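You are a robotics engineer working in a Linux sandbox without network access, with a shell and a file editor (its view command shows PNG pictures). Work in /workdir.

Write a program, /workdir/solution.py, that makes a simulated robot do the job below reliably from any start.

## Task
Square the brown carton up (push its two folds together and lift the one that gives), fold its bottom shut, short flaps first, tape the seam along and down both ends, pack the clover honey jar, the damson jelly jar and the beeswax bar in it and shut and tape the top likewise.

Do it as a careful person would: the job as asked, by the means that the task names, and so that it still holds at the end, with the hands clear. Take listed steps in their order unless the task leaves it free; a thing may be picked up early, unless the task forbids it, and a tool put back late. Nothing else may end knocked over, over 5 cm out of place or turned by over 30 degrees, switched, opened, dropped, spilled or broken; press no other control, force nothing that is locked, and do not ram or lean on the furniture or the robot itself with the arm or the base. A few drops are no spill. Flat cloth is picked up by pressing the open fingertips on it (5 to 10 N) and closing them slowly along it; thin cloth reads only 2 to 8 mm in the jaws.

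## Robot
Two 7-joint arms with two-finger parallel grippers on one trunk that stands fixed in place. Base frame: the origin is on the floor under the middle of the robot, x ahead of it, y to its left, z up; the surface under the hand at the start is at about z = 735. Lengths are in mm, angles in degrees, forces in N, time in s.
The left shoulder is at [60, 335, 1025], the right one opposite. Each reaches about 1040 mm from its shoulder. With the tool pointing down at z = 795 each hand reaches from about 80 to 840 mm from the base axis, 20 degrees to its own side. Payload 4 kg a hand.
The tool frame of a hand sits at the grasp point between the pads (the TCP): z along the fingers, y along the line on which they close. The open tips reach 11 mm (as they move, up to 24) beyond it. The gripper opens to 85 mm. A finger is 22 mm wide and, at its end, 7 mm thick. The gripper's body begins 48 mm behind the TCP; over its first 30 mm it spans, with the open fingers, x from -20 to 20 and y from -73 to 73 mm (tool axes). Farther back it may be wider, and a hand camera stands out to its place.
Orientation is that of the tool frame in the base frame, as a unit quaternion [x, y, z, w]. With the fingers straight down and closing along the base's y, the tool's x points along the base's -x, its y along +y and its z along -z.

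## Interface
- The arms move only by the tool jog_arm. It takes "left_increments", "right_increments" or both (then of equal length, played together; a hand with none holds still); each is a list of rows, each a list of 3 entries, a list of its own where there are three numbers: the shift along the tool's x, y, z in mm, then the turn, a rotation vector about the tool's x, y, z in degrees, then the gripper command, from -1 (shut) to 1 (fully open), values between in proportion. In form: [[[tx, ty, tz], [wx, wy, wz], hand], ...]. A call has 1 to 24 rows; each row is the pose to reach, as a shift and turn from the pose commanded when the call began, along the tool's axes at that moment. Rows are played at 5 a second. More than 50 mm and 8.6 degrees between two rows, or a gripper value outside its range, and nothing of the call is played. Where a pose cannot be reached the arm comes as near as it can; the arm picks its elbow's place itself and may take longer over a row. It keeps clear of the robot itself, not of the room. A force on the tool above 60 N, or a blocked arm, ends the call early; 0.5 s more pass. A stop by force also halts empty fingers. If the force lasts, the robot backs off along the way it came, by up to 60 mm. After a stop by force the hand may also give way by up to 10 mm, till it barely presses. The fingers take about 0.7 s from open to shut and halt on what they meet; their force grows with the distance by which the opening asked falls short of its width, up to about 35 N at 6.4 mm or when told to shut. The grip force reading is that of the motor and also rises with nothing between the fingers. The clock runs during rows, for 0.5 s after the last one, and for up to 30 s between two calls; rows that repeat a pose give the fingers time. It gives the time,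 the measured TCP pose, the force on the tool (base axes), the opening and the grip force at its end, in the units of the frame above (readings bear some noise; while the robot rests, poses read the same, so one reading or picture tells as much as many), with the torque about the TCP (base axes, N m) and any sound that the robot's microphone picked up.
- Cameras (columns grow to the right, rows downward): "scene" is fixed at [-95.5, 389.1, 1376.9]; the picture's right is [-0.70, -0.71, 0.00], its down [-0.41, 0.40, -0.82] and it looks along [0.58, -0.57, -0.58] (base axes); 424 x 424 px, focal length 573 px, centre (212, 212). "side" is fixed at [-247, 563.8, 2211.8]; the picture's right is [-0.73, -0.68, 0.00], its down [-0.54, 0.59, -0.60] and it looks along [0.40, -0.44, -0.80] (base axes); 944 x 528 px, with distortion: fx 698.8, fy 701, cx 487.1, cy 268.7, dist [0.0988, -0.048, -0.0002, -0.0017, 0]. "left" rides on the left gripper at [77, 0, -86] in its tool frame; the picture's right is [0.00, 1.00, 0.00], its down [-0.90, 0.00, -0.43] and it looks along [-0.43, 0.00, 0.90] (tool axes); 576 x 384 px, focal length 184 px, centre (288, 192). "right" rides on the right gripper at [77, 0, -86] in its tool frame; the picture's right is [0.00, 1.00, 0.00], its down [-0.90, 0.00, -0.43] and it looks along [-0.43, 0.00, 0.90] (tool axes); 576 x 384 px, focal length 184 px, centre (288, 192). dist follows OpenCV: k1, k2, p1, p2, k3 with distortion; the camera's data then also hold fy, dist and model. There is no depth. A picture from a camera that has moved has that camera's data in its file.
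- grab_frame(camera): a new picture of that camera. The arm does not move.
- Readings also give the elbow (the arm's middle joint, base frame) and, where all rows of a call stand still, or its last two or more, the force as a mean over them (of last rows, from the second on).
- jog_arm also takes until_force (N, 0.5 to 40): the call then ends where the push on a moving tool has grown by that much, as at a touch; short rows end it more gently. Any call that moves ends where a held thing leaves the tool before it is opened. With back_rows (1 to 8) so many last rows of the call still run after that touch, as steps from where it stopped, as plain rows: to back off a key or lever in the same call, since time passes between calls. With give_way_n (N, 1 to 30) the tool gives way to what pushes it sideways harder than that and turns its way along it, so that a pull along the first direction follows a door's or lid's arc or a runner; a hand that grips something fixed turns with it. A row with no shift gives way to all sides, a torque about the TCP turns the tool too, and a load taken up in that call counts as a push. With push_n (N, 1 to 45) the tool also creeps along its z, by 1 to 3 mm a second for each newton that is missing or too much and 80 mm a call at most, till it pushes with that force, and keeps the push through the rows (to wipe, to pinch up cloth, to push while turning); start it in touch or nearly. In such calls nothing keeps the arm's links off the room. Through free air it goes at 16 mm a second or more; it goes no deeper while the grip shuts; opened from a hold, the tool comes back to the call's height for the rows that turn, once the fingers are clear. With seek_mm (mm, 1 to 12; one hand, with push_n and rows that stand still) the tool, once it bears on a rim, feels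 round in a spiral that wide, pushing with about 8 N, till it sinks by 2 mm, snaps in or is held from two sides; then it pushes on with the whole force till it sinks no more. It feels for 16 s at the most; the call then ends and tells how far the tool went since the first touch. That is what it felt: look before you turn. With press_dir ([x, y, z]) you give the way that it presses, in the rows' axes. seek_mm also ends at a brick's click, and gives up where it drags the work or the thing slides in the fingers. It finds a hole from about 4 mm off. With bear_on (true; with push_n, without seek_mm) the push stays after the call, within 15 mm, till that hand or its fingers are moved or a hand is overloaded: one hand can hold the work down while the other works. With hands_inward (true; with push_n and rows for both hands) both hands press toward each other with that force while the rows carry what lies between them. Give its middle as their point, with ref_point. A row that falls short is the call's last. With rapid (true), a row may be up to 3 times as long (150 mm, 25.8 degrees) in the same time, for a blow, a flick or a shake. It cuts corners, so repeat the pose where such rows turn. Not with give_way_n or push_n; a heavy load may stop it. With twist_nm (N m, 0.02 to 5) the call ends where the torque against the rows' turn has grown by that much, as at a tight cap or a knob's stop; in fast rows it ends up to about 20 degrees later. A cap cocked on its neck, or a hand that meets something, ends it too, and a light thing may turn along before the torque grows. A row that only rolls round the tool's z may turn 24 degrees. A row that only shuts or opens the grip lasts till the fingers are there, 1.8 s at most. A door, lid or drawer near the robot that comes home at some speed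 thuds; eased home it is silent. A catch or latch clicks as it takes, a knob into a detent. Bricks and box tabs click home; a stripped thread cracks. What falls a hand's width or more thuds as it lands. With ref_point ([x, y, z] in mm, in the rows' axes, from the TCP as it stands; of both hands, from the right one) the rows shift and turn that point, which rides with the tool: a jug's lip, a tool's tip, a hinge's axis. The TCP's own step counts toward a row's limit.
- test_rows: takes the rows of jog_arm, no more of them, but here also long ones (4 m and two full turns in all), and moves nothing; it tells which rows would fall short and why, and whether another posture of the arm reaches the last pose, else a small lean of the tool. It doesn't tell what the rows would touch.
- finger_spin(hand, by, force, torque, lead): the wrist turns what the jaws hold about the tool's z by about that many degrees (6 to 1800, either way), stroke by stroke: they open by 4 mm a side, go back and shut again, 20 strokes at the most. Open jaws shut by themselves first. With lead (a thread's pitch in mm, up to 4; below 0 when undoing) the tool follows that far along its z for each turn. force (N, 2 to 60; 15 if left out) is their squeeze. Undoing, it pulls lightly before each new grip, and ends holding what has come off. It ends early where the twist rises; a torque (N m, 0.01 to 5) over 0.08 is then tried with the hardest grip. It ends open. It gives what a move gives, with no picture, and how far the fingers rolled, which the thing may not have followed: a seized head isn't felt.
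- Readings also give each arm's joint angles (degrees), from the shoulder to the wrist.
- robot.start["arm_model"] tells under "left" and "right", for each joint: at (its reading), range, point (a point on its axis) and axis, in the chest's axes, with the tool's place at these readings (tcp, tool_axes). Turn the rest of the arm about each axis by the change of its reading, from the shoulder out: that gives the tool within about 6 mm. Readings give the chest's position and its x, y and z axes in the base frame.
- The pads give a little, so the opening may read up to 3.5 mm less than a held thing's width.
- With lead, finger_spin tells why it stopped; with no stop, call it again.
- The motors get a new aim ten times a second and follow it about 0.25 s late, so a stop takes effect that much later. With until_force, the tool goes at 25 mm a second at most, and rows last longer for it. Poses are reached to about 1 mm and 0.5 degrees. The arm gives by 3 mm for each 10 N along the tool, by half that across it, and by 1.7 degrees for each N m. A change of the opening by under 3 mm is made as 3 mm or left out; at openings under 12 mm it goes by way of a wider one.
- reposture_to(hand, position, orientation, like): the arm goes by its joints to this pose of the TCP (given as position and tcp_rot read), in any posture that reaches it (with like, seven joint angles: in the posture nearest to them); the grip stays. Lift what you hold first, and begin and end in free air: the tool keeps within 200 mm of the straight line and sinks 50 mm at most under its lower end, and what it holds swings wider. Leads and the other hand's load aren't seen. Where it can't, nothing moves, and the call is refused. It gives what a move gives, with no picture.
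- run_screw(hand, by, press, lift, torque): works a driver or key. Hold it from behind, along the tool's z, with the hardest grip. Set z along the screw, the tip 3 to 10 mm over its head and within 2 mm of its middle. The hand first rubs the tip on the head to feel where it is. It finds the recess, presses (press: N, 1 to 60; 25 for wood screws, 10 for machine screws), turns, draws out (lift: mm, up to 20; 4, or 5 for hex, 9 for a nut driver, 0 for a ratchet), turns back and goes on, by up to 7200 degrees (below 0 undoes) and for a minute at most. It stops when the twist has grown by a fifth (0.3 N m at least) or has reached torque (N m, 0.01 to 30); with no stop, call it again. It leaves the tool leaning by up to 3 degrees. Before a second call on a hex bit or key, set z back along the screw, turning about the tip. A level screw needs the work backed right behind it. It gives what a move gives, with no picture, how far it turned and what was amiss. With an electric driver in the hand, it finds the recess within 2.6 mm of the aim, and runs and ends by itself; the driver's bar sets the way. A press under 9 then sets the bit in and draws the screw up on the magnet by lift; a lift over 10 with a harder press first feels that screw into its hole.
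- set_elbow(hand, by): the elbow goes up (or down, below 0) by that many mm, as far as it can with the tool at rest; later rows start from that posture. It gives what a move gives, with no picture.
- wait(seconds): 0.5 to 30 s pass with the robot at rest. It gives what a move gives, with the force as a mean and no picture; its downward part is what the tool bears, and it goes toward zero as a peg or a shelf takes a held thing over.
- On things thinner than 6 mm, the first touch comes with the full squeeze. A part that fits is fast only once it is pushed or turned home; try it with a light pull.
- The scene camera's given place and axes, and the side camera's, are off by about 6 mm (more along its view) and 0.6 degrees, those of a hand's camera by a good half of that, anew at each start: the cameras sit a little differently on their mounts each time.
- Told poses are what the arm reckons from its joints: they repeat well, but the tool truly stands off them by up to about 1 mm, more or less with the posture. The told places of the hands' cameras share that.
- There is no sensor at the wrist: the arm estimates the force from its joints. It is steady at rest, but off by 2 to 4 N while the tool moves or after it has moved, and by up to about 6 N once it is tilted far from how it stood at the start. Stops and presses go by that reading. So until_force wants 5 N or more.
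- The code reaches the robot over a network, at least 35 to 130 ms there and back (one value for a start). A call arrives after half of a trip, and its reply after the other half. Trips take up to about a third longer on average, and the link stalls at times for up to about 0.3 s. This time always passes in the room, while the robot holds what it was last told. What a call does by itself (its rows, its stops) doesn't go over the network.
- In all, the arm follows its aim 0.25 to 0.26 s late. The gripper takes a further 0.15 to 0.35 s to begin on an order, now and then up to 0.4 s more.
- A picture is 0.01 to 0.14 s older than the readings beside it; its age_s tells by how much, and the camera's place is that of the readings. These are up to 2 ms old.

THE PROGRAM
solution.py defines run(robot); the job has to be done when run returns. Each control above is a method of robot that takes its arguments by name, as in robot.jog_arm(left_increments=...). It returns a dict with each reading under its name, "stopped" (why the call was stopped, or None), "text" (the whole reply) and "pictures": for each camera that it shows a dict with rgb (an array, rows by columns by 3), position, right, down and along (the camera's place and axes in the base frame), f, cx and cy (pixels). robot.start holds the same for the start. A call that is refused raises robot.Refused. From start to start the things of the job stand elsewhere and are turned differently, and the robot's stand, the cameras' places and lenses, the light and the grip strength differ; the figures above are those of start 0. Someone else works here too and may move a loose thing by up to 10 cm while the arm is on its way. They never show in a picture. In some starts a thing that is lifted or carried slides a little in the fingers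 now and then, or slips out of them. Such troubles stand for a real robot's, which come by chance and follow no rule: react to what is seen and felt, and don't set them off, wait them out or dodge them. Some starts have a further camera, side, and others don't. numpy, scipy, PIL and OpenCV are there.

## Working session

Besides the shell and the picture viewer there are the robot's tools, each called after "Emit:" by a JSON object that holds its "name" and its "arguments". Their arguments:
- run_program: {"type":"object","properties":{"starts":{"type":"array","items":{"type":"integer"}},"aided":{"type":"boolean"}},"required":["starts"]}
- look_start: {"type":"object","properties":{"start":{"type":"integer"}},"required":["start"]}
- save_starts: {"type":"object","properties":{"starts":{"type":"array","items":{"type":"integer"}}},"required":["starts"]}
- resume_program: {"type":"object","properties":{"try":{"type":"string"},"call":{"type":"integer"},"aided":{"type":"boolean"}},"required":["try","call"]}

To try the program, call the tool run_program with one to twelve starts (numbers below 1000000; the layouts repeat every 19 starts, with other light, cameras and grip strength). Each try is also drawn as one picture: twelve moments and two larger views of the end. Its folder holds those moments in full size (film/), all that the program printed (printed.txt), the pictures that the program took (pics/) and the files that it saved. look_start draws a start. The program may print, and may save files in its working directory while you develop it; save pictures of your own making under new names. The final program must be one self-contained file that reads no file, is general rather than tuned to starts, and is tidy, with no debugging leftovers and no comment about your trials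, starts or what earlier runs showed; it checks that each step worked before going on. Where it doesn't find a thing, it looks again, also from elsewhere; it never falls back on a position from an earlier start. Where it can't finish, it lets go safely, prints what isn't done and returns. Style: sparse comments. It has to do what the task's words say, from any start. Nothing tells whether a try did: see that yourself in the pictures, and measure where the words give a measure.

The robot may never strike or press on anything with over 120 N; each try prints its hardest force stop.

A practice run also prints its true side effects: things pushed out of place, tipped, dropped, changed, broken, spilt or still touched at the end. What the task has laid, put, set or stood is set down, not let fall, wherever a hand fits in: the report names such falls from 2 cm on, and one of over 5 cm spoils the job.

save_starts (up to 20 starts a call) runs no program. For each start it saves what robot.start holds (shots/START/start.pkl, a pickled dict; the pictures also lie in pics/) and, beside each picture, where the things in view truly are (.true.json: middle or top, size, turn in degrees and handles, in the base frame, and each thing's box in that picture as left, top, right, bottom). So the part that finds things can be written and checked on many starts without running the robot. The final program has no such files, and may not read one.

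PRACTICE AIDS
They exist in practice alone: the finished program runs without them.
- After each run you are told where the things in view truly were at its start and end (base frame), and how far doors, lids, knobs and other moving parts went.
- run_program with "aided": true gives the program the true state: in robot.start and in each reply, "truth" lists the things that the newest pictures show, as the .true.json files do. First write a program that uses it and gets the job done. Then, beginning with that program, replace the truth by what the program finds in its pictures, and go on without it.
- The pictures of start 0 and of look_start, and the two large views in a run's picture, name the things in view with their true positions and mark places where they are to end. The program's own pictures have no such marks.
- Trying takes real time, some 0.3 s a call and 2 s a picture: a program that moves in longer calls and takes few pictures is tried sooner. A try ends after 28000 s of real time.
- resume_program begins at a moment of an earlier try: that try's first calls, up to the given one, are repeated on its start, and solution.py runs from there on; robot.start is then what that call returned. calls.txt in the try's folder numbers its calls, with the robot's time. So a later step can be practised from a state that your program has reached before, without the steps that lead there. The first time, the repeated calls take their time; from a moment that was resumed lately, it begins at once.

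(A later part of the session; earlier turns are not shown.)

```bash
cd /workdir/dev; cat see.py
```

```text
# The carton, measured from the middle of its walls.
HALF_LENGTH, HALF_WIDTH, CARD = 110., 75., 3.5
SHORT_HINGE, LONG_HINGE, SHORT_FLAP, LONG_FLAP = 47., 50.5, 76., 77.
END, FLANK, RIM = HALF_LENGTH + CARD, HALF_WIDTH + CARD, LONG_HINGE + LONG_FLAP
LID = LONG_HINGE + CARD / 2
ON_FLAPS, ON_SIDE, UPRIGHT = TABLE + 126.5, TABLE + FLANK, TABLE + 52.5
FLAT_END, SLOT = HALF_LENGTH + HALF_WIDTH, HALF_LENGTH - HALF_WIDTH

# The tape gun: x from handle to roller, y toward the roll.
ROLL, ROLL_RADIUS = (36.1, 9.6), 54.4
ROLLER, ROLLER_RADIUS = (141., -51.3), 13.
TAIL = 56.

CLOVER, DAMSON, BAR = 'clover honey jar', 'damson jelly jar', 'beeswax bar'
FLAT, CARTON, GUN, FALLEN = 'flat carton', 'carton', 'tape gun', 'fallen jar'
JARS, GOODS = (CLOVER, DAMSON), (CLOVER, DAMSON, BAR)
WARMTH, REDNESS, YELLOWNESS, ROSINESS = np.array([(1, 0, -1), (1, 0, 0), (.5, .5, -1), (1.5, -1, -.5)], np.float32)


def rectangle(x0, x1, y0, y1):
    return np.array([(x0, y0), (x1, y0), (x1, y1), (x0, y1)], float)


def circle(x, y, radius):
    return np.array([(x + radius * cos(a), y + radius * sin(a)) for a in range(0, 360, 15)])


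def prism(polygon, *heights):
    return np.vstack([np.column_stack([polygon, np.full(len(polygon), z)]) for z in heights])


class Shape:
    """Convex parts, each an outline with a top and perhaps a foot, and the colour in which their edges show."""
    folds, give = (0.,), .01

    def __init__(self, colour, period, *parts, skews=(0.,)):
        self.colour, self.period, self.skews = colour, period, skews
        self.outlines = [part[0] for part in parts]
        self.top = parts[0][1]
        self.parts = [prism(*part) for part in parts]
        self.radius = max(np.linalg.norm(outline, axis=1).max() for outline in self.outlines)

    def at(self, frame):
        return [frame.place(part) for part in self.parts]

    def border(self, frame, step=8.):
        """Points along the outline of the top, and the inward normals there."""
        points, inward = [], []
        for outline in self.outlines:
            corners = frame.place(prism(outline, self.top))
            for a, b in zip(corners, np.roll(corners, -1, axis=0)):
                shares = np.linspace(0, 1, 2 * math.ceil(norm(b - a) / step) + 1)[1::2]
                points += [a + k * (b - a) for k in shares]
                inward += [unit((a[1] - b[1], b[0] - a[0]))] * len(shares)
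        return np.array(points), np.array(inward)


class Folded(Shape):
    """The carton with its upper short flaps folded in, and the long ones at the frame's angles."""
    folds, give = range(36, 91, 6), 2.

    def __init__(self, height):
        super().__init__(WARMTH, 180, (rectangle(-FLANK, FLANK, -END, END), height + LID))
        self.hinge = height + LONG_HINGE
        self.parts = [np.vstack([prism(rectangle(-FLANK, FLANK, -HALF_LENGTH, HALF_LENGTH), self.hinge + 1),
                                 prism(rectangle(-HALF_WIDTH, HALF_WIDTH, -END, END), height + SHORT_HINGE, TABLE + 2)])]

    def at(self, frame):
        flaps = [[(side * (HALF_WIDTH + CARD * cos(a) - r * sin(a)), y, self.hinge + CARD * sin(a) + r * cos(a))
                  for r in (12, LONG_FLAP) for y in (-108, 108)] for side, a in zip((-1, 1), frame.folds)]
        return [frame.place(part) for part in self.parts + flaps]


class Sprung(Shape):
    """The carton lying on a long wall, sprung back to the frame's first angle."""

    def __init__(self, angle):
        (right, top), (left, _) = self.section(angle)[2:]
        super().__init__(WARMTH, 360, (rectangle(-127, 127, right, left), TABLE + top))
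        self.folds = (angle,)

    @staticmethod
    def section(angle):
        y, z = 2 * HALF_WIDTH * cos(angle), 2 * HALF_WIDTH * sin(angle) + 7
        return [(FLAT_END + 1, 4), (-SLOT, 2), (1 - SLOT - y, z), (FLAT_END - y, z)]

    def at(self, frame):
        return [frame.place([(x, y, TABLE + z) for x in (-127, 127) for y, z in self.section(frame.folds[0])])]


class OnEdge(Shape):
    """The tape gun standing on its roll, nose down by a pitch; the origin is under the hub, which faces positive y."""

    def __init__(self, pitch):
        super().__init__(WARMTH, 360, (circle(0, 0, ROLL_RADIUS), TABLE + 2 * ROLL_RADIUS))
        self.folds = (pitch,)

        def stood(outline, *depths):
            return (prism(outline, *depths) - (*ROLL, 0)) @ (rot(Y, pitch) @ rot(X, -90)).T + Z * (TABLE + ROLL_RADIUS)
        self.parts = [stood(circle(*ROLL, ROLL_RADIUS), -24, 27), stood(HANDLE, -13.6, 14.5),
                      stood(circle(*ROLLER, ROLLER_RADIUS), -24, 27)]
        self.red = stood([(x, -17) for x in range(-145, -30, 16)], 0)
        self.warm = stood([*circle(*ROLL, 42)[::4], ROLLER], 0)


class Lying(Shape):
    """A jar on its side, with the lid at positive x."""

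    def __init__(self):
        super().__init__(ROSINESS, 180, (rectangle(-33, 33, -27, 27), TABLE + 27))
        self.parts = [np.vstack([prism(circle(0, 0, 27), -32, 14), prism(circle(0, 0, 25), 32)]) @ rot(Y, 90).T + Z * self.top]


def carton(top, **options):
    return Shape(WARMTH, 180, (rectangle(-FLANK, FLANK, -END, END), top, TABLE + 2), **options)


HANDLE = rectangle(-152.8, -23.6, -28.1, -6.5)
SHEET = Shape(WARMTH, 180, (rectangle(-127, 127, -FLAT_END, FLAT_END), TABLE + 11))
SHAPES = {
    FLAT: Shape(WARMTH, 360, (rectangle(-127.7, 127.7, -183, SLOT), TABLE + 14, TABLE + 11),
                (rectangle(-126.1, 126.1, SLOT, 183.4), TABLE + 9, TABLE + 3),
                (rectangle(-50, 50, -184.3, 187.1), TABLE + 9, TABLE + 3)),
    GUN: Shape(WARMTH, 360, (circle(*ROLL, ROLL_RADIUS), TABLE + 56, TABLE + 5), (HANDLE, TABLE + 43.5, TABLE + 15.4)),
    BAR: Shape(YELLOWNESS, 180, (rectangle(-42.5, 42.5, -21.2, 21.2), TABLE + 25, TABLE + 1)),
    FALLEN: Lying(), **dict.fromkeys(JARS, Shape(REDNESS, 1, (circle(0, 0, 26.9), TABLE + 67)))}
SPRUNG = [Sprung(angle) for angle in (12, 20, 28, 36, 44)]
ON_EDGE = [OnEdge(48.5), OnEdge(-20.)]
TUBE = carton(ON_FLAPS + RIM - 2, skews=(0., -12., -24., -36., -48., 12.))
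OPEN_BOX = carton(UPRIGHT + RIM - 2)
ON_ITS_SIDE = Shape(WARMTH, 360, (rectangle(-LONG_HINGE, LID, 3 - END, 3 + END), ON_SIDE + FLANK, TABLE + 2),
                    (rectangle(1 - RIM, -LONG_HINGE, 3 - HALF_LENGTH, 3 + HALF_LENGTH), ON_SIDE + FLANK))
BOTTOM_UP, SHUT_BOX = Folded(ON_FLAPS), Folded(UPRIGHT)


Edges = namedtuple('Edges', 'weights normals pixels seen whole')


class View:
    """A hand camera's picture; mount is how far that camera sits off its told place (mm and degrees)."""
    FINGERS = np.array([(0, 384), (60, 290), (150, 250), (198, 216), (232, 216), (226, 262), (212, 300), (236, 318)])

    def __init__(self, picture, mount, gap=85.):
        self.rgb = np.asarray(picture['rgb'], np.float32)
        self.place = np.array(picture['position'], float)
        self.axes = np.array([picture[k] for k in ('right', 'down', 'along')], float)
        self.f, self.centre = picture['f'], np.array([picture['cx'], picture['cy']]) - .5
        self.mount = mount
        self.clear = np.zeros(self.rgb.shape[:2], np.float32)
        self.clear[3:-3, 3:-3] = 1
        half = self.FINGERS if gap > 78 else self.FINGERS[:4]
        hand = np.vstack([half, (half * (-1, 1) + (2 * self.centre[0], 0))[::-1]])
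        cv2.fillPoly(self.clear, [hand.astype(np.int32)], 0)

    def project(self, points):
        p = (points - self.place) @ self.axes.T - self.mount[:3]
        p = p + np.cross(p, np.radians(self.mount[3:]))
        return self.centre + self.f * p[..., :2] / np.maximum(p[..., 2:], 1.)

    @staticmethod
    def sample(image, pixels):
        flat = pixels.astype(np.float32).reshape(len(pixels), -1, 2)
        return cv2.remap(image, flat, None, cv2.INTER_LINEAR).reshape(pixels.shape[:-1] + image.shape[2:])

    def colours(self, points):
        pixels = self.project(points)
        return self.sample(self.rgb, pixels)[self.sample(self.clear, pixels) > .99]

    def table(self):
        """Which pixels have the table's blue."""
        red, green, blue = cv2.split(cv2.GaussianBlur(self.rgb, (0, 0), .8))
        tint = (blue - red) / (blue + red + 20)
        usual = np.median(tint[(tint > .07) & (self.clear > 0)])
        return ((tint > .55 * usual) & (blue > green) & (green > red)).astype(np.float32) * self.clear

    def plain(self):
        """Which pixels are neither hidden nor washed out."""
        return (self.rgb.min(axis=2) < 200) * self.clear

    def red(self):
        red, green, blue = cv2.split(self.rgb)
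        return (red - green > 22 + 2 * np.maximum(green - blue, 0)) * self.clear

    def warm(self):
        red, green, blue = cv2.split(self.rgb)
        return ((red - blue > 25) & (green > blue)) * self.clear

    def hub(self):
        """Where the picture shows the red hub of a gun that the hand holds."""
        count, _, sizes, middles = cv2.connectedComponentsWithStats(np.uint8(self.red()[30:200, 150:330]))
        return middles[max(range(1, count), key=lambda k: sizes[k, cv2.CC_STAT_AREA], default=0)]

    def silhouette(self, parts):
        """Points on the outline of convex parts, as weights on their corners, with outward normals."""
        corners = self.project(np.vstack(parts)).astype(np.float32)
        first = np.cumsum([0] + [len(part) for part in parts])
        hulls = [a + cv2.convexHull(corners[a:b], returnPoints=False)[:, 0] for a, b in zip(first, first[1:])]
        weights, normals = [], []
        for hull in hulls:
            for i, j in zip(hull, np.roll(hull, -1)):
                edge = corners[j] - corners[i]
                count = min(60, round(norm(edge) / 3))
                for k in (np.arange(count) + .5) / max(count, 1):
                    pixel = (corners[i] + k * edge).tolist()
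                    if all(other is hull or cv2.pointPolygonTest(corners[other], pixel, True) < -1.5 for other in hulls):
                        weights.append(np.bincount([i, j], [1 - k, k], len(corners)))
                        normals.append(unit((edge[1], -edge[0])))
        return np.reshape(weights, (-1, len(corners))), np.reshape(normals, (-1, 2))

    def edges(self, parts, colour, reach):
        """Looks across the outline for the place where the colour ends."""
        weights, normals = self.silhouette(parts)
        pixels = self.project(weights @ np.vstack(parts))
        seen = self.sample(self.clear, pixels) > .99 if len(pixels) else np.zeros(0, bool)
        weights, normals, pixels = weights[seen], normals[seen], pixels[seen]
        if not seen.any():
            return Edges(weights, normals, pixels, 0, len(seen))
        steps = np.arange(-reach - 1, reach + 1.1, .25)
        image = cv2.GaussianBlur(self.rgb @ colour, (0, 0), .7)
        profile = self.sample(image, pixels[:, None] + steps[:, None] * normals[:, None])
        fall, steps = profile[:, :-6] - profile[:, 6:], steps[3:-3]
        best = np.argmax(fall * np.exp(-(steps / (2 * reach)) ** 2), axis=1)
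        strength = fall[np.arange(len(fall)), best]
        share = np.maximum(fall - .6 * strength[:, None], 0) * (abs(steps - steps[best][:, None]) < 1.6) + 1e-9
        found = (strength > 7) & (best > 0) & (best < len(steps) - 1)
        pixels = pixels + normals * (share @ steps / share.sum(axis=1))[:, None]
        return Edges(weights[found], normals[found], pixels[found], seen.sum(), len(seen))


def fit(views, things, reaches=(5, 3, 2), mounts=()):
    """Fits things, each a shape and its rough frame, to the edges in the views; also the mounts, if given.

    Each frame that is returned tells which share of its outline was seen, and which share of that fits.
    """
    prior = np.concatenate([(f.x, f.y, f.yaw, f.skew, *f.folds) for _, f in things] + [np.zeros(6 * len(mounts))])
    spread = np.concatenate([(30, 30, 10, 15 if len(shape.skews) > 1 else shape.give, 10, 10)
                             for shape, _ in things] + [(2, 2, 8, .25, .25, .25)] * len(mounts))
    split = 6 * len(things)
    numbers = np.concatenate([prior[:split], *mounts])

    def unpack(numbers):
        for mount, values in zip(mounts, numbers[split:].reshape(-1, 6)):
            mount[:] = values
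        return [Frame(*values) for values in numbers[:split].reshape(-1, 6)]

    def misses(numbers):
        corners = [np.vstack(shape.at(frame)) for (shape, _), frame in zip(things, unpack(numbers))]
        return [np.concatenate([((view.project(edge.weights @ points) - edge.pixels) * edge.normals).sum(axis=1)
                                for view, edge in zip(views, row)]) for points, row in zip(corners, edges)]

    def errors(numbers):
        off, soft = np.concatenate(misses(numbers)), .2 * reach
        return np.r_[np.sign(off) * np.sqrt(np.log1p((off / soft) ** 2)) * soft, (numbers - prior) / spread * .6]
    for reach in reaches:
        edges = [[view.edges(shape.at(frame), shape.colour, reach) for view in views]
                 for (shape, _), frame in zip(things, unpack(numbers))]
        numbers = least_squares(errors, numbers, x_scale=spread, max_nfev=10).x
    frames = unpack(numbers)
    for frame, off, row in zip(frames, misses(numbers), edges):
        seen = sum(edge.seen for edge in row)
        frame.seen = seen / max(1, sum(edge.whole for edge in row))
        frame.fits = (abs(off) < 1.5).sum() / max(1, seen)
    return frames


def search(views, shape, near, reach, yaws=None, count=1, cell=3.):
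    """The likeliest places of a shape within reach of a frame, each with a score of up to 1."""
    margin = int(shape.radius * (1.25 if len(shape.skews) > 1 else 1) / cell) + 2
    span = int(reach / cell) + margin
    xs, ys = (middle + cell * np.arange(-span, span + 1) for middle in (near.x, near.y))
    grid = np.stack(np.broadcast_arrays(xs[:, None], ys, shape.top), axis=-1)
    slope, votes = np.zeros((2, len(xs), len(ys)), np.float32), .3
    for view in views:
        pixels = view.project(grid)
        clear = cv2.erode(view.sample(view.clear, pixels), np.ones((5, 5))) > .99
        steep = np.array(np.gradient(cv2.GaussianBlur(view.sample(view.rgb @ shape.colour, pixels), (0, 0), 1.2)))
        slope += steep / np.maximum(np.hypot(*steep), 6) * clear
        votes = votes + clear
    slope /= np.float32(votes)
    if yaws is None:
        yaws = np.arange(-shape.period / 2, shape.period / 2, math.degrees(2 * cell / shape.radius))
    poses = [Frame(0, 0, yaw, skew) for yaw in yaws for skew in shape.skews]
    rows, columns = len(xs) - 2 * margin, len(ys) - 2 * margin
    best, which = np.full((rows, columns), -1.), np.zeros((rows, columns), int)
    for k, pose in enumerate(poses):
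        points, inward = shape.border(pose, 3 * cell)
        score = sum(a * slope[0, i:i + rows, j:j + columns] + b * slope[1, i:i + rows, j:j + columns] for (i, j), (a, b)
                    in zip(np.int32(np.rint(points[:, :2] / cell)) + margin, np.float32(inward))) / len(points)
        which[score > best] = k
        best = np.maximum(best, score)
    places = []
    best[xs[margin:-margin] < TABLE_BEGINS] = -1
    for _ in range(count):
        i, j = np.unravel_index(best.argmax(), best.shape)
        places.append(Frame(xs[i + margin], ys[j + margin], poses[which[i, j]].yaw, poses[which[i, j]].skew))
        places[-1].score = best[i, j]
        cv2.circle(best, (int(j), int(i)), int(40 / cell), -1, -1)
    return places


def colour_at(views, points):
    """The mean colour that the views show at some points."""
    samples = np.vstack([view.colours(points) for view in views])
    return samples.mean(axis=0) if len(samples) > 2 else np.full(3, np.nan)


def patch(frame, xs, ys, zs):
    return frame.place(np.stack(np.meshgrid(xs, ys, zs), axis=-1).reshape(-1, 3))


def slot_to_left(views, sheet):
    """Turns the flat carton's frame so that the slot between its flaps lies at positive y."""
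    across = np.r_[-115:-60:6, 65:120:6]

    def darkest(side):
        levels = [colour_at([view], patch(sheet, across, y, TABLE + 12)).sum() for view in views
                  for y in side * SLOT + np.arange(-14, 15, 2)]
        levels = np.reshape(levels, (len(views), -1))
        return sum(np.median(row) - row.min() for row in levels if not np.isnan(row).any())
    return sheet if darkest(1) >= darkest(-1) else sheet.turned(-180 * np.sign(sheet.yaw or 1))


def lid_ahead(views, jar):
    """By how much the hue of a lying jar turns from purple or amber to the lid's gold toward positive x."""
    def hue(side):
        band = [(side * x, 24 * sin(a), TABLE + 27 + 24 * cos(a)) for x in (25, 27, 29) for a in range(-60, 61, 10)]
        red, green, blue = colour_at(views, jar.place(band))
        return bearing((2 * red - green - blue, 1.73 * (green - blue))) if red > green else math.nan
    return np.nan_to_num(hue(1) - hue(-1))


def tape_share(views, box, places):
    """At which share of some places (y, z) round the carton's middle the views show tape."""
    def tint(view, xs, y, z):
        red, _, blue = colour_at([view], patch(box, xs, y, z))
        return (red - blue) / (red + blue + 20)

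    def shows(view, y, z):
        card = tint(view, np.r_[-54:-35:3, 36:55:3], y, z)
        return all(tint(view, side * np.arange(7, 16, 2), y, z) > card + .04 for side in (-1, 1))
    return np.mean([any(shows(view, y, z) for view in views) for y, z in places])


def looks_like(name, views, frame, top):
    """Tells things with like outlines apart by the colour of their tops."""
    middle = Frame(*frame(*ROLL)[:2]) if name == GUN else frame
    red, green, blue = colour_at(views, patch(middle, *[np.linspace(-16, 16, 17)] * 2, top))
    if name == BAR:
        return green - blue > max(10, min(1.4 * (red - green) + 6, .24 * (green + blue)))
    if name == GUN:
        return red > green + 50
    if name == FALLEN:
        return frame.fits > .66 and lid_ahead(views, frame) > 1
    if name == DAMSON:
        return red > green + 1 and red + blue > 2 * green + 7 and (red > 240 or red - blue > max(12, .6 * (red - green)))
    return name != CLOVER or red - 1 <= green < blue + 10


def find(views, name, shape, near, reach, yaws=None):
    """Where the views show a thing within reach of a frame, or None."""
    large = shape.radius > 100
    outline = SHEET if name == FLAT else shape
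    for place in search(views, outline, near, reach, yaws, *((2, 4.) if large else (4, 3.))):
        if place.score > (.25 if large else .5):
            if name == FLAT:
                place = slot_to_left(views, place)
            if name == FALLEN:
                ways = [fit(views, [(shape, place.turned(by))], (4, 2))[0] for by in range(0, 360, 90)]
                place = max(ways, key=lambda way: way.fits + min(lid_ahead(views, way), 8) / 30)
            place = max((Frame(place.x, place.y, place.yaw, place.skew, fold, fold) for fold in shape.folds),
                        key=lambda f: sum(len(view.edges(shape.at(f), shape.colour, 4).pixels) for view in views))
            frame, = fit(views, [(shape, place)], (7, 4, 2) if large else (4, 2))
            if frame.fits > .5 and frame.seen * len(views) > .3 and looks_like(name, views, frame, shape.top):
                return frame
    return None


def find_loose(views, name, near, reach):
    """Like find, for a thing that lies on the table; the flat carton may also have sprung half open."""
    frames = [find(views, name, SHAPES[name], near, reach)]
    if name == FLAT and not (frames[0] and frames[0].fits > .85):
        frames += [find(views, CARTON, shape, near, reach) for shape in SPRUNG]
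        frames = [frame for frame in frames if frame and frame.fits > .66]
    return max(filter(None, frames), key=lambda frame: frame.fits, default=None)


def find_gun_on_edge(views, near, reach):
    """Where a red handle and a warm roll show the tape gun standing on edge, or None."""
    offsets = np.arange(-reach, reach + 1, 10.)
    grid = np.stack(np.broadcast_arrays(near.x + offsets[:, None], near.y + offsets, 0), axis=-1).reshape(-1, 1, 3)
    red, warm = ([cv2.GaussianBlur(mask(view), (0, 0), 2) for view in views] for mask in (View.red, View.warm))

    def shown(masks, points):
        pixels = [view.project(grid + points) for view in views]
        seen = sum(view.sample(view.clear, p) for view, p in zip(views, pixels))
        return (sum(map(View.sample, masks, pixels)) / (seen + .5)).mean(axis=1)

    def likeliest(shape, yaw):
        turned = Frame(0, 0, yaw)
        scores = shown(red, turned.place(shape.red)) * shown(warm, turned.place(shape.warm))
        return scores.max(), (shape, Frame(*grid[scores.argmax(), 0, :2], yaw, 0, *shape.folds * 2))
    _, thing = max((likeliest(shape, yaw) for shape in ON_EDGE for yaw in range(0, 360, 8)), key=lambda option: option[0])
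    frame, = fit(views, [thing], (6, 4, 2))
    return frame if frame.fits > .66 else None
```

```bash
cd /workdir/dev; cat plan.py; cat hands.py
```

```text
FOOTPRINTS = {
    FLAT: [(rectangle(-128, 128, -186, 188), 13)],
    GUN: [(np.vstack([circle(*ROLL, ROLL_RADIUS), circle(*ROLLER, 16), [(-46, -30), (-46, 28)]]), 60),
          (rectangle(-153, -23, -29, -6), 45)],
    CARTON: [(rectangle(-FLANK, FLANK, -END, END), 230)],
    BAR: [(rectangle(-43, 43, -21, 21), 25)],
    FALLEN: [(rectangle(-33, 33, -27, 27), 54)], **dict.fromkeys(JARS, [(circle(0, 0, 27), 67)])}
WIDTHS = {CLOVER: (54,), DAMSON: (54,), BAR: (42,), GUN: (22,), FALLEN: (54, 66)}
GRIP_HEIGHT = {CLOVER: 52., DAMSON: 52., BAR: 28., FALLEN: 32.}
# Where each thing goes along the carton, and how the hand leans to fit in there.
SLOTS = {CLOVER: (77.5, -20.), DAMSON: (-76.5, 40.), BAR: (0., 15.)}
GUN_GRIP, GUN_LEAN, GUN_HEIGHT = (-44., -17.3), 45., TABLE + 29


def footprint(name, frame):
    """Points round a thing, at the height of its top."""
    points = []
    for outline, height in FOOTPRINTS[name]:
        hull = cv2.convexHull(np.float32(outline))[:, 0]
        for a, b in zip(hull, np.roll(hull, -1, axis=0)):
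            points.append(prism(np.linspace(a, b, math.ceil(norm(b - a) / 8), endpoint=False), TABLE + height))
    return frame.place(np.vstack(points))


def hand_balls(pose):
    """The hand and wrist as balls: x, y, z and radius."""
    half = pose.gap / 2
    balls = [(0, 0, z, 45) for z in (-90, -130, -180, -240, -300)] + [(-42, 0, -102, 22)]
    for side in (-1, 1):
        balls += [(0, side * (half + 1), 2, 11), (0, side * (half + 7), -18, 13), (0, side * (42 + half / 4), -45, 21),
                  (0, side * 45, -72, 21), (80, side * 18, -99, 24)]
    balls = np.array(balls, float)
    return np.column_stack([pose.p + balls[:, :3] @ pose.R.T, balls[:, 3]])


def load_balls(name, frame, lift=0.):
    return np.column_stack([prism(footprint(name, frame)[:, :2], TABLE + lift), np.zeros(len(footprint(name, frame)))])


def clearance(balls, obstacles):
    """The least distance from balls to posts that stand on the table; below them it counts sideways."""
    above = np.maximum(balls[:, 2:3] - obstacles[:, 2], 0)
    return (np.hypot(cdist(balls[:, :2], obstacles[:, :2]), above) - balls[:, 3:]).min()


def gun_grip(gun, lean, turn=180.):
    return Pose(gun(*GUN_GRIP, GUN_HEIGHT), gun.tool(turn, lean, 180), 55.)


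def jar_swing(jar):
    """The hand on a lying jar, and on the same jar stood up."""
    return [Pose(jar(10, 0, TABLE + z), jar.tool(180, lean), 85.) for z, lean in ((27, 42), (42, -48))]


def clasp(h, frame, height, roll=0., squeeze=0., gap=85., lean=58., skew=0.):
    """A hand's fingertips on an end wall, with the carton rolled about its long axis."""
    side = SIDE[h]
    R = rot(Y, roll - 72) @ tool(side * 90, lean, side * 90)
    point = frame(0, side * (END + 11 * abs(R[1, 0]) - squeeze), height - side * skew * sin(roll))
    return tip_at(point, frame.R @ R, gap)


class Bench:
    """The table top as surveyed: its near edge, what stands fixed on it or ends it, and the loose things."""

    def __init__(self, views, things):
        self.things = things
        cell = 5.
        xs, ys = np.arange(110, 900, cell), np.arange(-950, 650, cell)
        grid = np.stack(np.broadcast_arrays(xs[:, None], ys, TABLE), axis=-1)
        bare, plain = (np.uint8(np.max([view.sample(mask(view), view.project(grid)) for view in views], axis=0) > .6)
                       for mask in (View.table, View.plain))
        covered = np.zeros_like(bare)
        for name, frame in things.items():
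            for outline, _ in FOOTPRINTS[name]:
                cells = (frame.place(prism(outline, 0))[:, :2] - (xs[0], ys[0])) / cell
                cv2.fillPoly(covered, [cv2.convexHull(np.int32(np.rint(cells[:, ::-1])))], 1)
        middle = (ys > -700) & (ys < 400) & (covered == 0)
        share = (bare * middle).sum(axis=1) / middle.sum(axis=1)
        self.edge = xs[(share < .55) & (xs < 420)].max(initial=130) + cell
        free = bare | cv2.dilate(covered, np.ones((3, 3)))
        free[xs < self.edge + 15] = free[(xs[:, None] < 500) & (abs(ys + 150) < 600) & (plain == 0)] = 1
        count, labels = cv2.connectedComponents(cv2.morphologyEx(1 - free, cv2.MORPH_OPEN, np.ones((3, 3))))
        maybe_hidden = cv2.dilate(covered, np.ones((17, 17))) > 0
        self.blocked = (labels > 0) & (np.bincount(labels[~maybe_hidden], minlength=count)[labels] > 80)
        self.corner, self.cell = np.array([xs[0], ys[0]]), cell
        shell = self.blocked & (cv2.erode(np.uint8(self.blocked), np.ones((3, 3))) == 0)
        inner = self.blocked & (cv2.erode(np.uint8(self.blocked), np.ones((41, 41))) == 0)
        inner[np.arange(len(xs)) % 4 > 0] = inner[:, np.arange(len(ys)) % 4 > 0] = False
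        self.fixed = prism(grid[shell | inner][:, :2], TABLE + 270)
        ahead = self.fixed[(abs(self.fixed[:, 1] + 275) < 205) & (self.fixed[:, 0] > 480), 0]
        self.work = Frame(min(max(445, self.edge + 122), ahead.min(initial=900) - 139), -205, 25)
        self.halfway = Frame(self.work.x, self.work.y - 45, 12)
        self.swept = np.vstack([hand_balls(clasp(LEFT, frame, height, 0, -22)) for frame, height in
                                ((self.work.turned(-25), ON_SIDE - 22), (self.halfway, ON_SIDE), (self.work, ON_FLAPS))])

    def loose(self, *but):
        return np.vstack([footprint(name, frame) for name, frame in self.things.items() if name not in but])

    def obstacles(self, *but):
        return np.vstack([self.fixed, self.loose(*but)])

    def bears(self, frame):
        """Whether a place lies well on the table."""
        i, j = np.int32((frame.origin[:2] - self.corner) / self.cell)
        return frame.x > self.edge + 45 and not self.blocked[i, j]

    def grasp(self, name, frame, leans=()):
        """The best pose to take a jar or the bar in, by default leaning as for packing, and how much room that has."""
        obstacles, height = self.obstacles(name), TABLE + GRIP_HEIGHT[name]
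        turns = range(0, 301, 15)
        if name not in JARS:
            turns = [t for t in frame.yaw + np.arange(-720, 721, 180 if name == BAR else 90) if -15 <= t <= 310]

        def rated(turn, lean):
            pose = Pose(frame(0, 0, height), tool(turn, lean, turn), 85. if name != BAR else 70.)
            room = min(clearance(hand_balls(pose), obstacles), 25) - strain(LEFT, pose) - strain(LEFT, pose.shifted(Z * 200))
            return room - abs(turn - 100) / 50 - abs(lean) / 8, pose, room
        return max((rated(turn, lean) for turn in turns for lean in leans or SLOTS[name][1:]),
                   key=lambda option: option[0])[1:]

    def in_the_way(self, name, frame, margin=0.):
        points = footprint(name, frame)
        on_work = (points[:, 1] < 60 + margin) & (points[:, 0] < self.work.x + 145 + margin)
        return on_work.any() or clearance(self.swept, points) < 20 + margin

    def aside(self, name, pose):
        """A roomy place left of the work for a thing held in a pose, and how high to carry it there."""
        frame, obstacles = self.things[name], self.obstacles(name)
        others = [other for key, other in self.things.items() if key != name and key in GOODS]

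        def rated(goal):
            room = clearance(np.array([[goal.x, goal.y, TABLE, 0]]), obstacles)
            shortage = max(0, 85 - room) + sum(max(0, 125 - goal.distance(other)) for other in others)
            return 6 * (shortage + strain(LEFT, pose.shifted(goal.origin - frame.origin))) + goal.distance(frame)

        def way_room(goal, lift):
            balls = np.vstack([hand_balls(pose.shifted(Z * lift)), load_balls(name, frame, lift)])
            steps = np.linspace(0, 1, 2 + int(goal.distance(frame) / 12))
            return [clearance(balls + np.r_[(goal.origin - frame.origin) * k, 0], obstacles) for k in steps]
        goals = [Frame(x, y, frame.yaw) for x in range(280, 621, 20) for y in range(115, 400, 20)]
        goals = sorted((goal for goal in goals if self.bears(goal) and not self.in_the_way(name, goal, 10)), key=rated)
        goals = [goal for goal in goals[:60] if self.grasp(name, goal)[1] > 15]
        for lift in (20, 85):
            for goal in goals:
                room = way_room(goal, lift)
                if rated(goal) < rated(goals[0]) + 150 and min(room) > min(6, room[0] - 1):
                    return goal, lift
        raise Trouble(f'no place was found for the {name}')

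    def jar_stand(self):
        """The nearest place with room to swing the fallen jar upright."""
        obstacles = self.obstacles(FALLEN)

        def rated(goal):
            poses = jar_swing(goal) + [Pose(goal(0, 0, TABLE + 32), tool(0), 85.)]
            room = min(clearance(hand_balls(pose), obstacles) - strain(LEFT, pose) for pose in poses)
            return 10 * max(0, 25 - room) + goal.distance(self.things[FALLEN])
        goals = [Frame(x, y, -90) for x in range(420, 621, 20) for y in range(115, 400, 20)]
        return min(filter(self.bears, goals), key=rated)

    def gun_stand(self):
        """The nearest place where the gun is out of the way and can be taken from behind."""
        gun, obstacles = self.things[GUN], self.obstacles(GUN, FLAT)

        def rated(goal):
            grip = gun_grip(goal, GUN_LEAN)
            room = clearance(np.vstack([load_balls(GUN, goal), hand_balls(grip)]), obstacles)
            shortage = max(0, 20 - room) + strain(RIGHT, grip) + max(0, self.edge + 110 - goal.x)
            return 10 * shortage + goal.distance(gun) + 2 * abs(wrap(goal.yaw - gun.yaw))
        return min((Frame(x, y, yaw) for x in range(440, 541, 20) for y in (-620, -640) for yaw in (5, 15, 25)), key=rated)

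    def flat_way(self, flat, goal):
        """Frames along which the flat carton slides to a goal with the most room."""
        obstacles = self.obstacles(FLAT, CARTON)

        def way(back, moved, turned):
            middle = flat.toward(goal, moved)
            middle = Frame(middle.x - back, middle.y, flat.toward(goal, turned).yaw)
            return [a.toward(b, k) for a, b in ((flat, middle), (middle, goal)) for k in (.25, .5, .75, 1)]

        def rated(option):
            frames = way(*option)
            room = [clearance(load_balls(FLAT, frame), obstacles) - max(0, self.edge + 60 - frame.x) for frame in frames]
            return sum(min(r, 15) for r in room) + 5 * min(min(room), 8) - option[0] / 10 - 3 * abs(option[1] - option[2])
        return way(*max(((b, m, t) for b in (0, 25, 50, 90) for m in (.1, .5, .9) for t in (.1, .5, .9)), key=rated))


class Hands(Arms):
    """What the hands do to the carton, given where it is."""

    def drag_flat(self, way):
        """Slides the flat carton along a list of frames under two fingertips."""
        middle = way[len(way) // 2].yaw
        flip = middle - wrap(middle, 180)

        def leaning(h, frame, z, lean):
            point = frame.turned(-flip)(0, SIDE[h] * 95, z)
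            R = tool(np.clip(middle - flip, -10, 25), 12, middle - flip + SIDE[h] * 90)
            R = rot(np.cross(Z, shoulder(h) - way[0].origin), lean) @ R
            return tip_at(point + Z * (11 * abs(R[2, 0]) + 7 * abs(R[2, 1])), R)
        leans = {h: min((0, 10, 20, 30), key=lambda lean: strain(h, leaning(h, way[0], TABLE + 200, lean))) for h in HANDS}

        def on(h, frame, z):
            return leaning(h, frame, z, leans[h])
        self.both(on, (way[0], TABLE + 200), (way[0], TABLE + 40))
        self.both(on, (way[0], TABLE + 20), step=10)
        self.both(on, (way[0], TABLE + 5), step=3)
        self.dbg('press')
        self.both(on, *[(frame, TABLE + 5) for frame in way[1:]], step=12, turn=4)
        self.both(on, (way[-1], TABLE + 30), step=8)

    def open_tube(self, flat):
        """Pushes the two folds together and swings the right one up until the walls stand square."""
        def finger(h, y, z, lean=10):
            return tip_at(flat(0, y, z), flat.tool(0, lean, 90 * SIDE[h]))

        def outside(h, z):
            return finger(h, SIDE[h] * (FLAT_END + 17), z + (h == RIGHT) * arc(start)[1])

        def arc(angle):
            return 2 * HALF_WIDTH * np.array([cos(2) - cos(angle), sin(angle) - sin(2)])

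        def tip(h):
            return flat.local(self.position(h) + self.orientation(h)[:, 2] * tip_length(0))

        def table_level(h):
            if not self.touch(h, -Z * 28, 5) or tip(h)[2] > TABLE + 7:
                raise Trouble('the table was not felt beside the folds')
            return tip(h)[2]

        def stage(h, angle):
            squeeze, lean = np.interp(angle, (8, 20, 40), (9, 5, 3)), np.interp(angle, (20, 40, 65), (10, 25, 42))
            if h == LEFT:
                return finger(h, y[h] - squeeze * .8, level[h] + (lean - 10) * .06, lean)
            return finger(h, *(arc(angle) + (y[h] + squeeze, level[h])))
        start = max(2, flat.folds[0] - 5)
        self.both(outside, (SAFE - 20,), (TABLE + 45,))
        self.both(outside, (TABLE + 22,), step=10)
        level = {LEFT: table_level(LEFT) + .3}
        level[RIGHT] = (level[LEFT] if start > 2 else table_level(RIGHT)) + 7
        self.both(lambda h: outside(h, level[h]), ())
        self.go(LEFT, finger(LEFT, FLAT_END + 7, level[LEFT]), step=4)
        if not self.touch(RIGHT, flat.R @ Y * 42, 8):
            raise Trouble('the folds were not felt')
        y = {LEFT: tip(LEFT)[1], RIGHT: tip(RIGHT)[1] - arc(start)[0]}
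        self.dbg(f'folds {y} {level}')
        self.both(stage, (start,), step=1)
        self.both(stage, (8,), step=1)
        self.dbg('a8')
        self.both(stage, *[(angle,) for angle in np.r_[9.5:20:1.5, 20:86.1:2.75]])
        self.dbg('a86', True)
        return Frame(*flat(0, tip(LEFT)[1] - 7 - END)[:2], flat.yaw)

    def clasp_tube(self, tube):
        """Brings the fingertips from the folds onto the end walls, keeping the tube from springing back."""
        high = {LEFT: -22., RIGHT: 42.}
        self.both(lambda h: clasp(h, tube, ON_SIDE + high[h], gap=0), (), step=8, turn=4)
        self.dbg('slid', True)
        self.both(lambda h, k: clasp(h, tube, ON_SIDE + 12 * k + high[h] * (1 - k), gap=81 * k),
                  *[(k,) for k in np.linspace(0, 1, 9)[1:]])
        self.both(clasp, (tube, ON_SIDE + 6, 0, 0, 81), step=3)
        self.dbg('opened', True)

    def roll_over(self, start, low, goal, high, gap=60., lean=52., skew=0.):
        """Turns the clasped carton a quarter about its long axis, near side up, and sets it down."""
        def hand(h, frame, z, roll, squeeze, spread=4.):
            return clasp(h, frame, z, roll, squeeze, gap + spread, lean, skew)
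        self.both(hand, (start, low, 0, 7, 0.), step=1.5, letting_go=True)
        self.dbg('squeeze')
        if (self.lag(LEFT) - self.lag(RIGHT)) @ start.R[:, 1] < 4:
            raise Trouble('the carton was not felt between the hands')
        peak = TABLE + 165
        way = []
        for k in np.linspace(0, 1, 21):
            base = low + (high - low) * k + 12
            way.append((start.toward(goal, k), base + (peak - base) * sin(180 * k) ** .6, 90 * k, 7))
        # A fingertip that lifts off stops the call and slackens the clasp: clasp again and go on.
        for again in range(6):
            stopped = self.attempt({h: [hand(h, *row) for row in way] for h in HANDS}, step=18)
            if not stopped:
                break
            self.dbg('rollstop ' + stopped)
            if LOST not in stopped or again == 5:
                raise Trouble(stopped)
            way = way[np.argmin([angle_between(hand(LEFT, *row).R, self.orientation(LEFT)) for row in way]):]
        self.dbg('rolled', True)
        self.both(hand, (goal, high, 90, 6), (goal, high - 5, 90, 2), step=2, letting_go=True)
        self.both(hand, (goal, high - 5, 90, -22), step=4, letting_go=True)

    def reach_ends(self, box, height, lean=48):
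        self.both(clasp, (box, SAFE - 15, 72, -35, 60, min(lean, 40)), (box, height, 72, -22, 60, lean))

    def leave_ends(self, box, height, lean=48):
        self.both(clasp, (box, height + 15, 80, -35, 60, lean), (box, SAFE - 15, 72, -45, 60, min(lean, 40)), step=25)

    def turn_over(self, box, low, goal, high):
        """Takes the stiff carton between the hands and turns it a quarter."""
        self.reach_ends(box, low)
        self.both(clasp, *[(box, low, roll, -22, 60, 48) for roll in (48, 24, 0)], step=20)
        self.both(clasp, (box, low, 0, 0, 60, 52), step=5)
        self.roll_over(box, low, goal, high)
        self.leave_ends(goal, high)

    def slide(self, box, goal, height):
        """Slides the stiff carton along the table between the hands."""
        def hand(h, frame, squeeze):
            return clasp(h, frame, height + 25, 72, squeeze, 60, 30)
        self.reach_ends(box, height + 25, 30)
        self.both(hand, (box, 5), step=4)
        self.dbg('slide', True)
        self.both(hand, *[(box.toward(goal, k), 5) for k in (.25, .5, .75, 1)], step=8, turn=3, letting_go=True)
        self.both(hand, (goal, -22), step=4, letting_go=True)
        self.leave_ends(goal, height + 25, 30)

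    def square(self, tube, goal, bend):
        """Takes both short flaps, works the corners past square so that they stay, and puts the carton at the goal."""
        def pinch(h, frame, skew, z, gap):
            return Pose(Frame(frame.x, frame.y, frame.yaw)(0, SIDE[h] * HALF_LENGTH, ON_FLAPS + z), frame.tool(180 + skew), gap)
        self.both(pinch, (tube, tube.skew, 190, 48))
        self.both(pinch, (tube, tube.skew, 113, 48), step=20)
        self.grip({h: 0. for h in HANDS})
        self.dbg('pinched', True)
        if not all(1 < self.gap(h) < 8 for h in HANDS):
            self.grip({h: 48. for h in HANDS})
            raise Trouble('a short flap was missed')
        self.both(pinch, (goal, 0, 113, 0), (goal, bend, 113, 0), step=10, turn=4)
        self.wait(15)
        self.both(pinch, (goal, 0, 113, 0), turn=4)
        self.grip({h: 48. for h in HANDS})
        self.both(pinch, (goal, 0, 190, 48), step=20)

    @staticmethod
    def on_short_flap(h, box, height, angle, radius, x=0., reach=11.):
        inward = radius * sin(angle) - reach * np.clip((90 - angle) / 15, -1, 1)
        return box(x, SIDE[h] * (HALF_LENGTH - inward), height + SHORT_HINGE + radius * cos(angle) + 2)

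    def fold_long_flaps(self, hands, box, height, y):
        """Folds the near flap with the left hand, the far one with the right, and keeps them pressed."""
        def tip(h, inward, z):
            point = box(-SIDE[h] * (HALF_WIDTH - inward), y, height + LONG_HINGE + z)
            return tip_at(point, box.tool(90 - SIDE[h] * 90, 45, SIDE[h] * 90))
        self.move({h: [tip(h, 25, 110), tip(h, -30, 110), tip(h, -30, 74)] for h in hands})
        arc = [(a, np.interp(a, (0, 25, 55), (70, 58, 48))) for a in np.linspace(0, 102, 18)]
        self.move({h: [tip(h, r * sin(a) - 14 * cos(a), r * cos(a) + 7 * sin(a)) for a, r in arc] for h in hands}, step=10)

    def leave_long_flaps(self, box):
        self.wait(15)
        self.both(lambda h, out, up: self.aim[h].shifted(box.R @ (-SIDE[h] * out, 0, up)),
                  (8, 35), (25, 75), (28, 135), step=20)

    def fold_bottom(self, box):
        """Bends the short flaps far enough in to stay level, then folds the long flaps over them."""
        def tip(h, angle):
            point = self.on_short_flap(h, box, ON_FLAPS, angle, 56)
            return tip_at(point, box.tool(90, np.interp(angle, (105, 150), (22, 10)), SIDE[h] * 90))
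        self.both(lambda h: tip(h, -20).shifted(Z * 70), ())
        self.both(tip, *[(a,) for a in np.linspace(-20, 150, 22)], step=12)
        self.dbg('deep', True)
        self.wait(10)
        self.both(lambda h: self.aim[h].shifted(Z * 175), (), step=15)
        self.dbg('short', True)
        self.fold_long_flaps(HANDS, box, ON_FLAPS, 0)
        self.dbg('long', True)
        self.leave_long_flaps(box)

    def fold_top(self, box):
        """One open hand keeps both short flaps down on the jars until the first long flap lies over them."""
        def tip(h, angle):
            if h == RIGHT:
                point = self.on_short_flap(h, box, UPRIGHT, angle, np.interp(angle, (50, 98), (58, 45)), 40, 9)
                return tip_at(point, box.tool(180, 40, -90))
            point = self.on_short_flap(h, box, UPRIGHT, angle, np.interp(angle, (50, 98), (58, 68)), -33, 1)
            R = box.tool(0, np.interp(angle, (50, 95), (20, 0)), 90)
            return tip_at(point - 42.5 * R[:, 1], R, 85.)
        self.both(lambda h: tip(h, -22).shifted(Z * 70), ())
        self.both(tip, *[(a,) for a in np.linspace(-22, 98, 18)], step=12)
        self.shift(RIGHT, Z * 100, step=15)
        self.go(LEFT, tip_at(box(-33, 0, TABLE + 71), box.tool(0), 85.), step=4)
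        self.dbg('short', True)
        self.fold_long_flaps([RIGHT], box, UPRIGHT, -45)
        self.dbg('far', True)
        self.shift(LEFT, Z * 125, step=15)
        self.fold_long_flaps([LEFT], box, UPRIGHT, -15)
        self.dbg('long', True)
        self.leave_long_flaps(box)

    def lay_gun_flat(self, gun, goal):
        """Takes the gun on its edge by the roll, slides it to a goal and tips it onto its plate there."""
        lean = .6 * gun.folds[0] - 10
        there, goal = Frame(goal.x, goal.y, wrap(gun.yaw - 45) + 45), goal.turned(-lean)

        def on_roll(frame, out, gap, tilt=0.):
            R = frame.R @ rot(X, tilt)
            point = frame(0, -29, TABLE) + R @ (out * sin(lean), 29, ROLL_RADIUS + out * cos(lean))
            return Pose(point, R @ tool(180, lean), gap)
        self.go(RIGHT, Pose(gun(0, 0, SAFE - 30), gun.tool(180), 85.), on_roll(gun, 110, 85))
        self.go(RIGHT, on_roll(gun, 42, 85), step=10)
        self.grip({RIGHT: 46.})
        self.dbg('roll gripped', True, [RIGHT])
        self.go(RIGHT, *[on_roll(there.toward(goal, k), 44, 46) for k in np.linspace(0, 1, 7)], step=14, turn=4)
        self.go(RIGHT, *[on_roll(goal, 42, 46, tilt) for tilt in (0, 14, 28, 42)], turn=4)
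        self.dbg('roll carried', True, [RIGHT])
        self.go(RIGHT, *[on_roll(goal, 42, 85, 42)] * 6, letting_go=True)
        self.go(RIGHT, on_roll(goal, 110, 85, 42), step=6)
        self.go(RIGHT, Pose(self.aim[RIGHT].p + Z * 130, goal.tool(180)))

    def tape(self, box, height, gun_axes, roller_place, firmer, check_grip):
        """Rolls one strip up the right end, along the seam and down the left end, and cuts it.

        The left hand keeps the long flaps down meanwhile. The gun's axes and roller are given in the right tool's frame.
        """
        top = height + LID

        def gun(y, z, pitch):
            R = box.R @ rot(X, pitch) @ np.column_stack([-Z, -Y, -X]) @ gun_axes.T
            return Pose(box(0, y, top + z) - R @ roller_place, R, 0.)

        def straddle(z, gap=60.):
            return tip_at(box(0, 78, top + 7 + z), box.tool(90, 40, 90), gap)

        def aside(z):
            return tip_at(box(58, 15, top + 6 + z), box.tool(45, 42, 45))

        def roller():
            return box.local(self.position(RIGHT) + self.orientation(RIGHT) @ roller_place) - Z * top

        def lag(y, z):
            return roller()[1:] - (y, z)

        def press(y, z, pitch, outward, wanted, free):
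            """Presses the roller on the card until the arm gives by so much more than in free air; returns that aim."""
            aim = np.array([y, z], float)
            for _ in range(7):
                self.go(RIGHT, gun(*aim, pitch), step=3, turn=3)
                missing = wanted + firmer - (lag(*aim) - free) @ outward
                show(f'missing {missing:.1f} free {free} aim {aim}')
                if -1 < missing < .7:
                    return aim
                aim -= np.multiply(outward, np.clip(1.1 * missing, -5, 4))
            raise Trouble('the card was not felt with the roller')

        def show(tag, picture=False):
            self.dbg(f'{tag} roller {roller()}', picture, [RIGHT])

        def roll_up():
            self.shift(RIGHT, Z * 12, step=4)
            self.go(RIGHT, self.aim[RIGHT].shifted(Z * 33), beside, step=20, turn=7)
            self.go(RIGHT, gun(-136, -TAIL - 8, 33), step=15)
            check_grip()
            self.go(RIGHT, gun(-134, -TAIL, 33), step=3)
            free = lag(-134, -TAIL)
            wall, _ = press(-touching, -TAIL, 33, (-1, 0), 7.3, free)
            self.go(RIGHT, gun(wall, -12, 33), step=5)
            show('upA')
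            self.go(RIGHT, gun(wall, 14, 33), gun(-112, 15, 20), gun(-108, 11, 12), step=3, turn=3)
            return press(-100, 7.5, 6, (0, 1), 5., free)[1]

        def roll_along(level):
            self.go(RIGHT, gun(-70, level, -3), gun(-25, level, -6), step=7, turn=3)
            show('half', True)
            self.go(LEFT, straddle(-4, 68), straddle(40, 68), step=6, letting_go=True)
            self.go(LEFT, aside(40).shifted(box.R @ (20, 60, 0)), aside(20))
            self.go(LEFT, aside(-10), step=4)
            self.go(RIGHT, gun(40, level, -12), step=7, turn=3)
            show('mid')
            # Left to itself, the elbow would now swing back over the shoulder toward the trunk.
            self.lower_elbow(RIGHT, 1315)
            show('elbow')
            self.go(RIGHT, gun(105, level, -20), step=7, turn=3)
            show('endtop')
            self.go(RIGHT, gun(120, level + 1, -20), gun(127, level, -22), gun(131, 6, -28), step=3, turn=3)

        def roll_down():
            self.go(RIGHT, gun(131, 5, -52), gun(131, 2, -52), gun(131, -1, -52), turn=4)
            wall, _ = press(touching, -7, -52, (1, 0), 6., lag(131, -1))
            self.go(RIGHT, gun(wall, -TAIL, -52), step=5)
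            show('wallB', True)
            heard = len(self.sounds)
            for pitch in (-40, -34, -28, -22):
                if 'snap' not in self.sounds[heard:]:
                    self.go(RIGHT, gun(wall, -TAIL, pitch), turn=2)
                    show(f'cut{pitch}')
            self.go(RIGHT, gun(160, -TAIL, -35), gun(170, 40, -25), step=12)

        def withdraw():
            _, y, z = roller()
            if z < 30:
                self.shift(RIGHT, box.R @ (0, 35 * np.sign(y) * (abs(y) > END), 0), step=12)
                self.shift(RIGHT, Z * ((80 - z) if y > -END else 20), step=12)
            self.shift(LEFT, Z * 30, step=15, letting_go=True)
            self.shift(LEFT, -170 * self.aim[LEFT].R[:, 2], letting_go=True)
            if y > 60:
                show('up')
                self.lower_elbow(RIGHT, 1360)
                show('elbow')
            if y > -END:
                self.go(RIGHT, gun(min(y, 100), 80, 0), gun(-160, 60, 10), step=25, turn=6)
            self.go(RIGHT, beside, step=25, turn=6)
            show('back')
        touching, beside = END + ROLLER_RADIUS - 7, gun(-205, TABLE + 80 - top, 30)
        self.go(LEFT, straddle(110), straddle(60))
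        self.go(LEFT, straddle(0), step=8)
        self.go(LEFT, straddle(-9), step=3)
        self.dbg('straddle', True, [LEFT])
        try:
            roll_along(roll_up())
            roll_down()
        finally:
            withdraw()
```

Emit:
{"name": "resume_program", "arguments": {"try": "067_start60", "call": 271, "aided": true}}

```text
start 60: the program ran to its end; ended at 998 s after 228 calls; force stops 0; side effects: none; picture: runs/071_start60/film.png
truly, at the start (base frame, mm): brown carton middle [399.0, -126.0, 737.0], turned -100.0 degrees; clover honey jar middle [320.0, 67.0, 768.0], turned -147.0 degrees; brown carton inside top [355.0, -117.0, 813.0], turned -100.0 degrees; damson jelly jar middle [464.0, 112.0, 768.0], turned -32.0 degrees; beeswax bar middle [608.0, 82.0, 747.0], turned 107.0 degrees; brown carton back top flap middle [459.0, -289.0, 746.0], turned to 0.0 degrees (shut 90.0, open 0.0); brown carton front top flap middle [486.0, -142.0, 737.0], turned to 0.0 degrees (shut 90.0, open 0.0); brown carton left top flap middle [489.0, -106.0, 743.0], turned to 0.0 degrees (shut 90.0, open 0.0); carton leaflet middle [723.0, -201.0, 868.0], turned -85.0 degrees; brown carton right top flap middle [449.0, -323.0, 739.0], turned to -0.0 degrees (shut 90.0, open 0.0); brown carton back wall middle [372.0, -273.0, 746.0], turned to 178.0 degrees (shut 90.0, open 0.0); brown carton left wall middle [405.0, -91.0, 743.0], turned to 2.0 degrees (shut 90.0, open 0.0); brown carton right wall middle [366.0, -308.0, 739.0], turned to 2.0 degrees (shut 90.0, open 0.0); brown carton back bottom flap middle [285.0, -257.0, 746.0], turned to 0.0 degrees (shut 90.0, open 0.0); brown carton front bottom flap middle [312.0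, -109.0, 737.0], turned to 0.0 degrees (shut 90.0, open 0.0); brown carton left bottom flap middle [322.0, -76.0, 743.0], turned to 0.0 degrees (shut 90.0, open 0.0)
truly, at the end (base frame, mm): brown carton middle [516.0, -173.0, 787.0], turned -67.0 degrees; clover honey jar middle [416.0, -135.0, 775.0], turned -145.0 degrees; brown carton inside top [445.0, -203.0, 743.0], turned -67.0 degrees; damson jelly jar middle [477.0, -277.0, 775.0], turned -24.0 degrees; beeswax bar middle [447.0, -207.0, 754.0], turned 113.0 degrees; brown carton right top flap middle [473.0, -274.0, 834.0], turned to 90.0 degrees (shut 90.0, open 0.0); brown carton right wall middle [489.0, -309.0, 787.0], turned to 87.5 degrees (shut 90.0, open 0.0); red tape gun middle [549.0, -517.0, 764.0], turned 3.0 degrees; brown carton back top flap middle [412.0, -223.0, 838.0], turned to 90.3 degrees (shut 90.0, open 0.0); brown carton left top flap middle [419.0, -137.0, 834.0], turned to 90.0 degrees (shut 90.0, open 0.0); brown carton front top flap middle [480.0, -188.0, 838.0], turned to 90.3 degrees (shut 90.0, open 0.0); brown carton left wall middle [403.0, -103.0, 787.0], turned to 87.5 degrees (shut 90.0, open 0.0); brown carton back wall middle [376.0, -238.0, 787.0], turned to 92.5 degrees (shut 90.0, open 0.0); brown carton right bottom flap middle [473.0, -274.0, 740.0], turned to 89.7 degrees (shut 90.0, open 0.0); brown carton back bottom flap middle [412.0, -223.0, 737.0], turned to 90.0 degrees (shut 90.0, open 0.0); brown carton left bottom flap middle [419.0, -137.0, 740.0], turned to 89.7 degrees (shut 90.0, open 0.0)
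truly, parts that move: brown carton back top flap turns from 90 (shut) to 0 (open) degrees: 0 at the start, -0.1 to 90.3 on the way, 90.3 at the end; brown carton front top flap turns from 90 (shut) to 0 (open) degrees: 0 at the start, 0 to 90.9 on the way, 90.3 at the end; brown carton left top flap turns from 90 (shut) to 0 (open) degrees: 0 at the start, 0 to 111.2 on the way, 90 at the end; brown carton right top flap turns from 90 (shut) to 0 (open) degrees: -0 at the start, -0 to 110.5 on the way, 90 at the end; brown carton back wall turns from 90 (shut) to 0 (open) degrees: 178 at the start, 46.8 to 178 on the way, 92.5 at the end; brown carton left wall turns from 90 (shut) to 0 (open) degrees: 2 at the start, 2 to 133.2 on the way, 87.5 at the end; brown carton right wall turns from 90 (shut) to 0 (open) degrees: 2 at the start, 2 to 133.2 on the way, 87.5 at the end; brown carton back bottom flap turns from 90 (shut) to 0 (open) degrees: 0 at the start, 0 to 90.3 on the way, 90 at the end
Trouble at "pack the clover honey jar": stopped in row 7 (left hand): the held thing left the tool; the commanded pose is now the measured one
Done.
real 707
```

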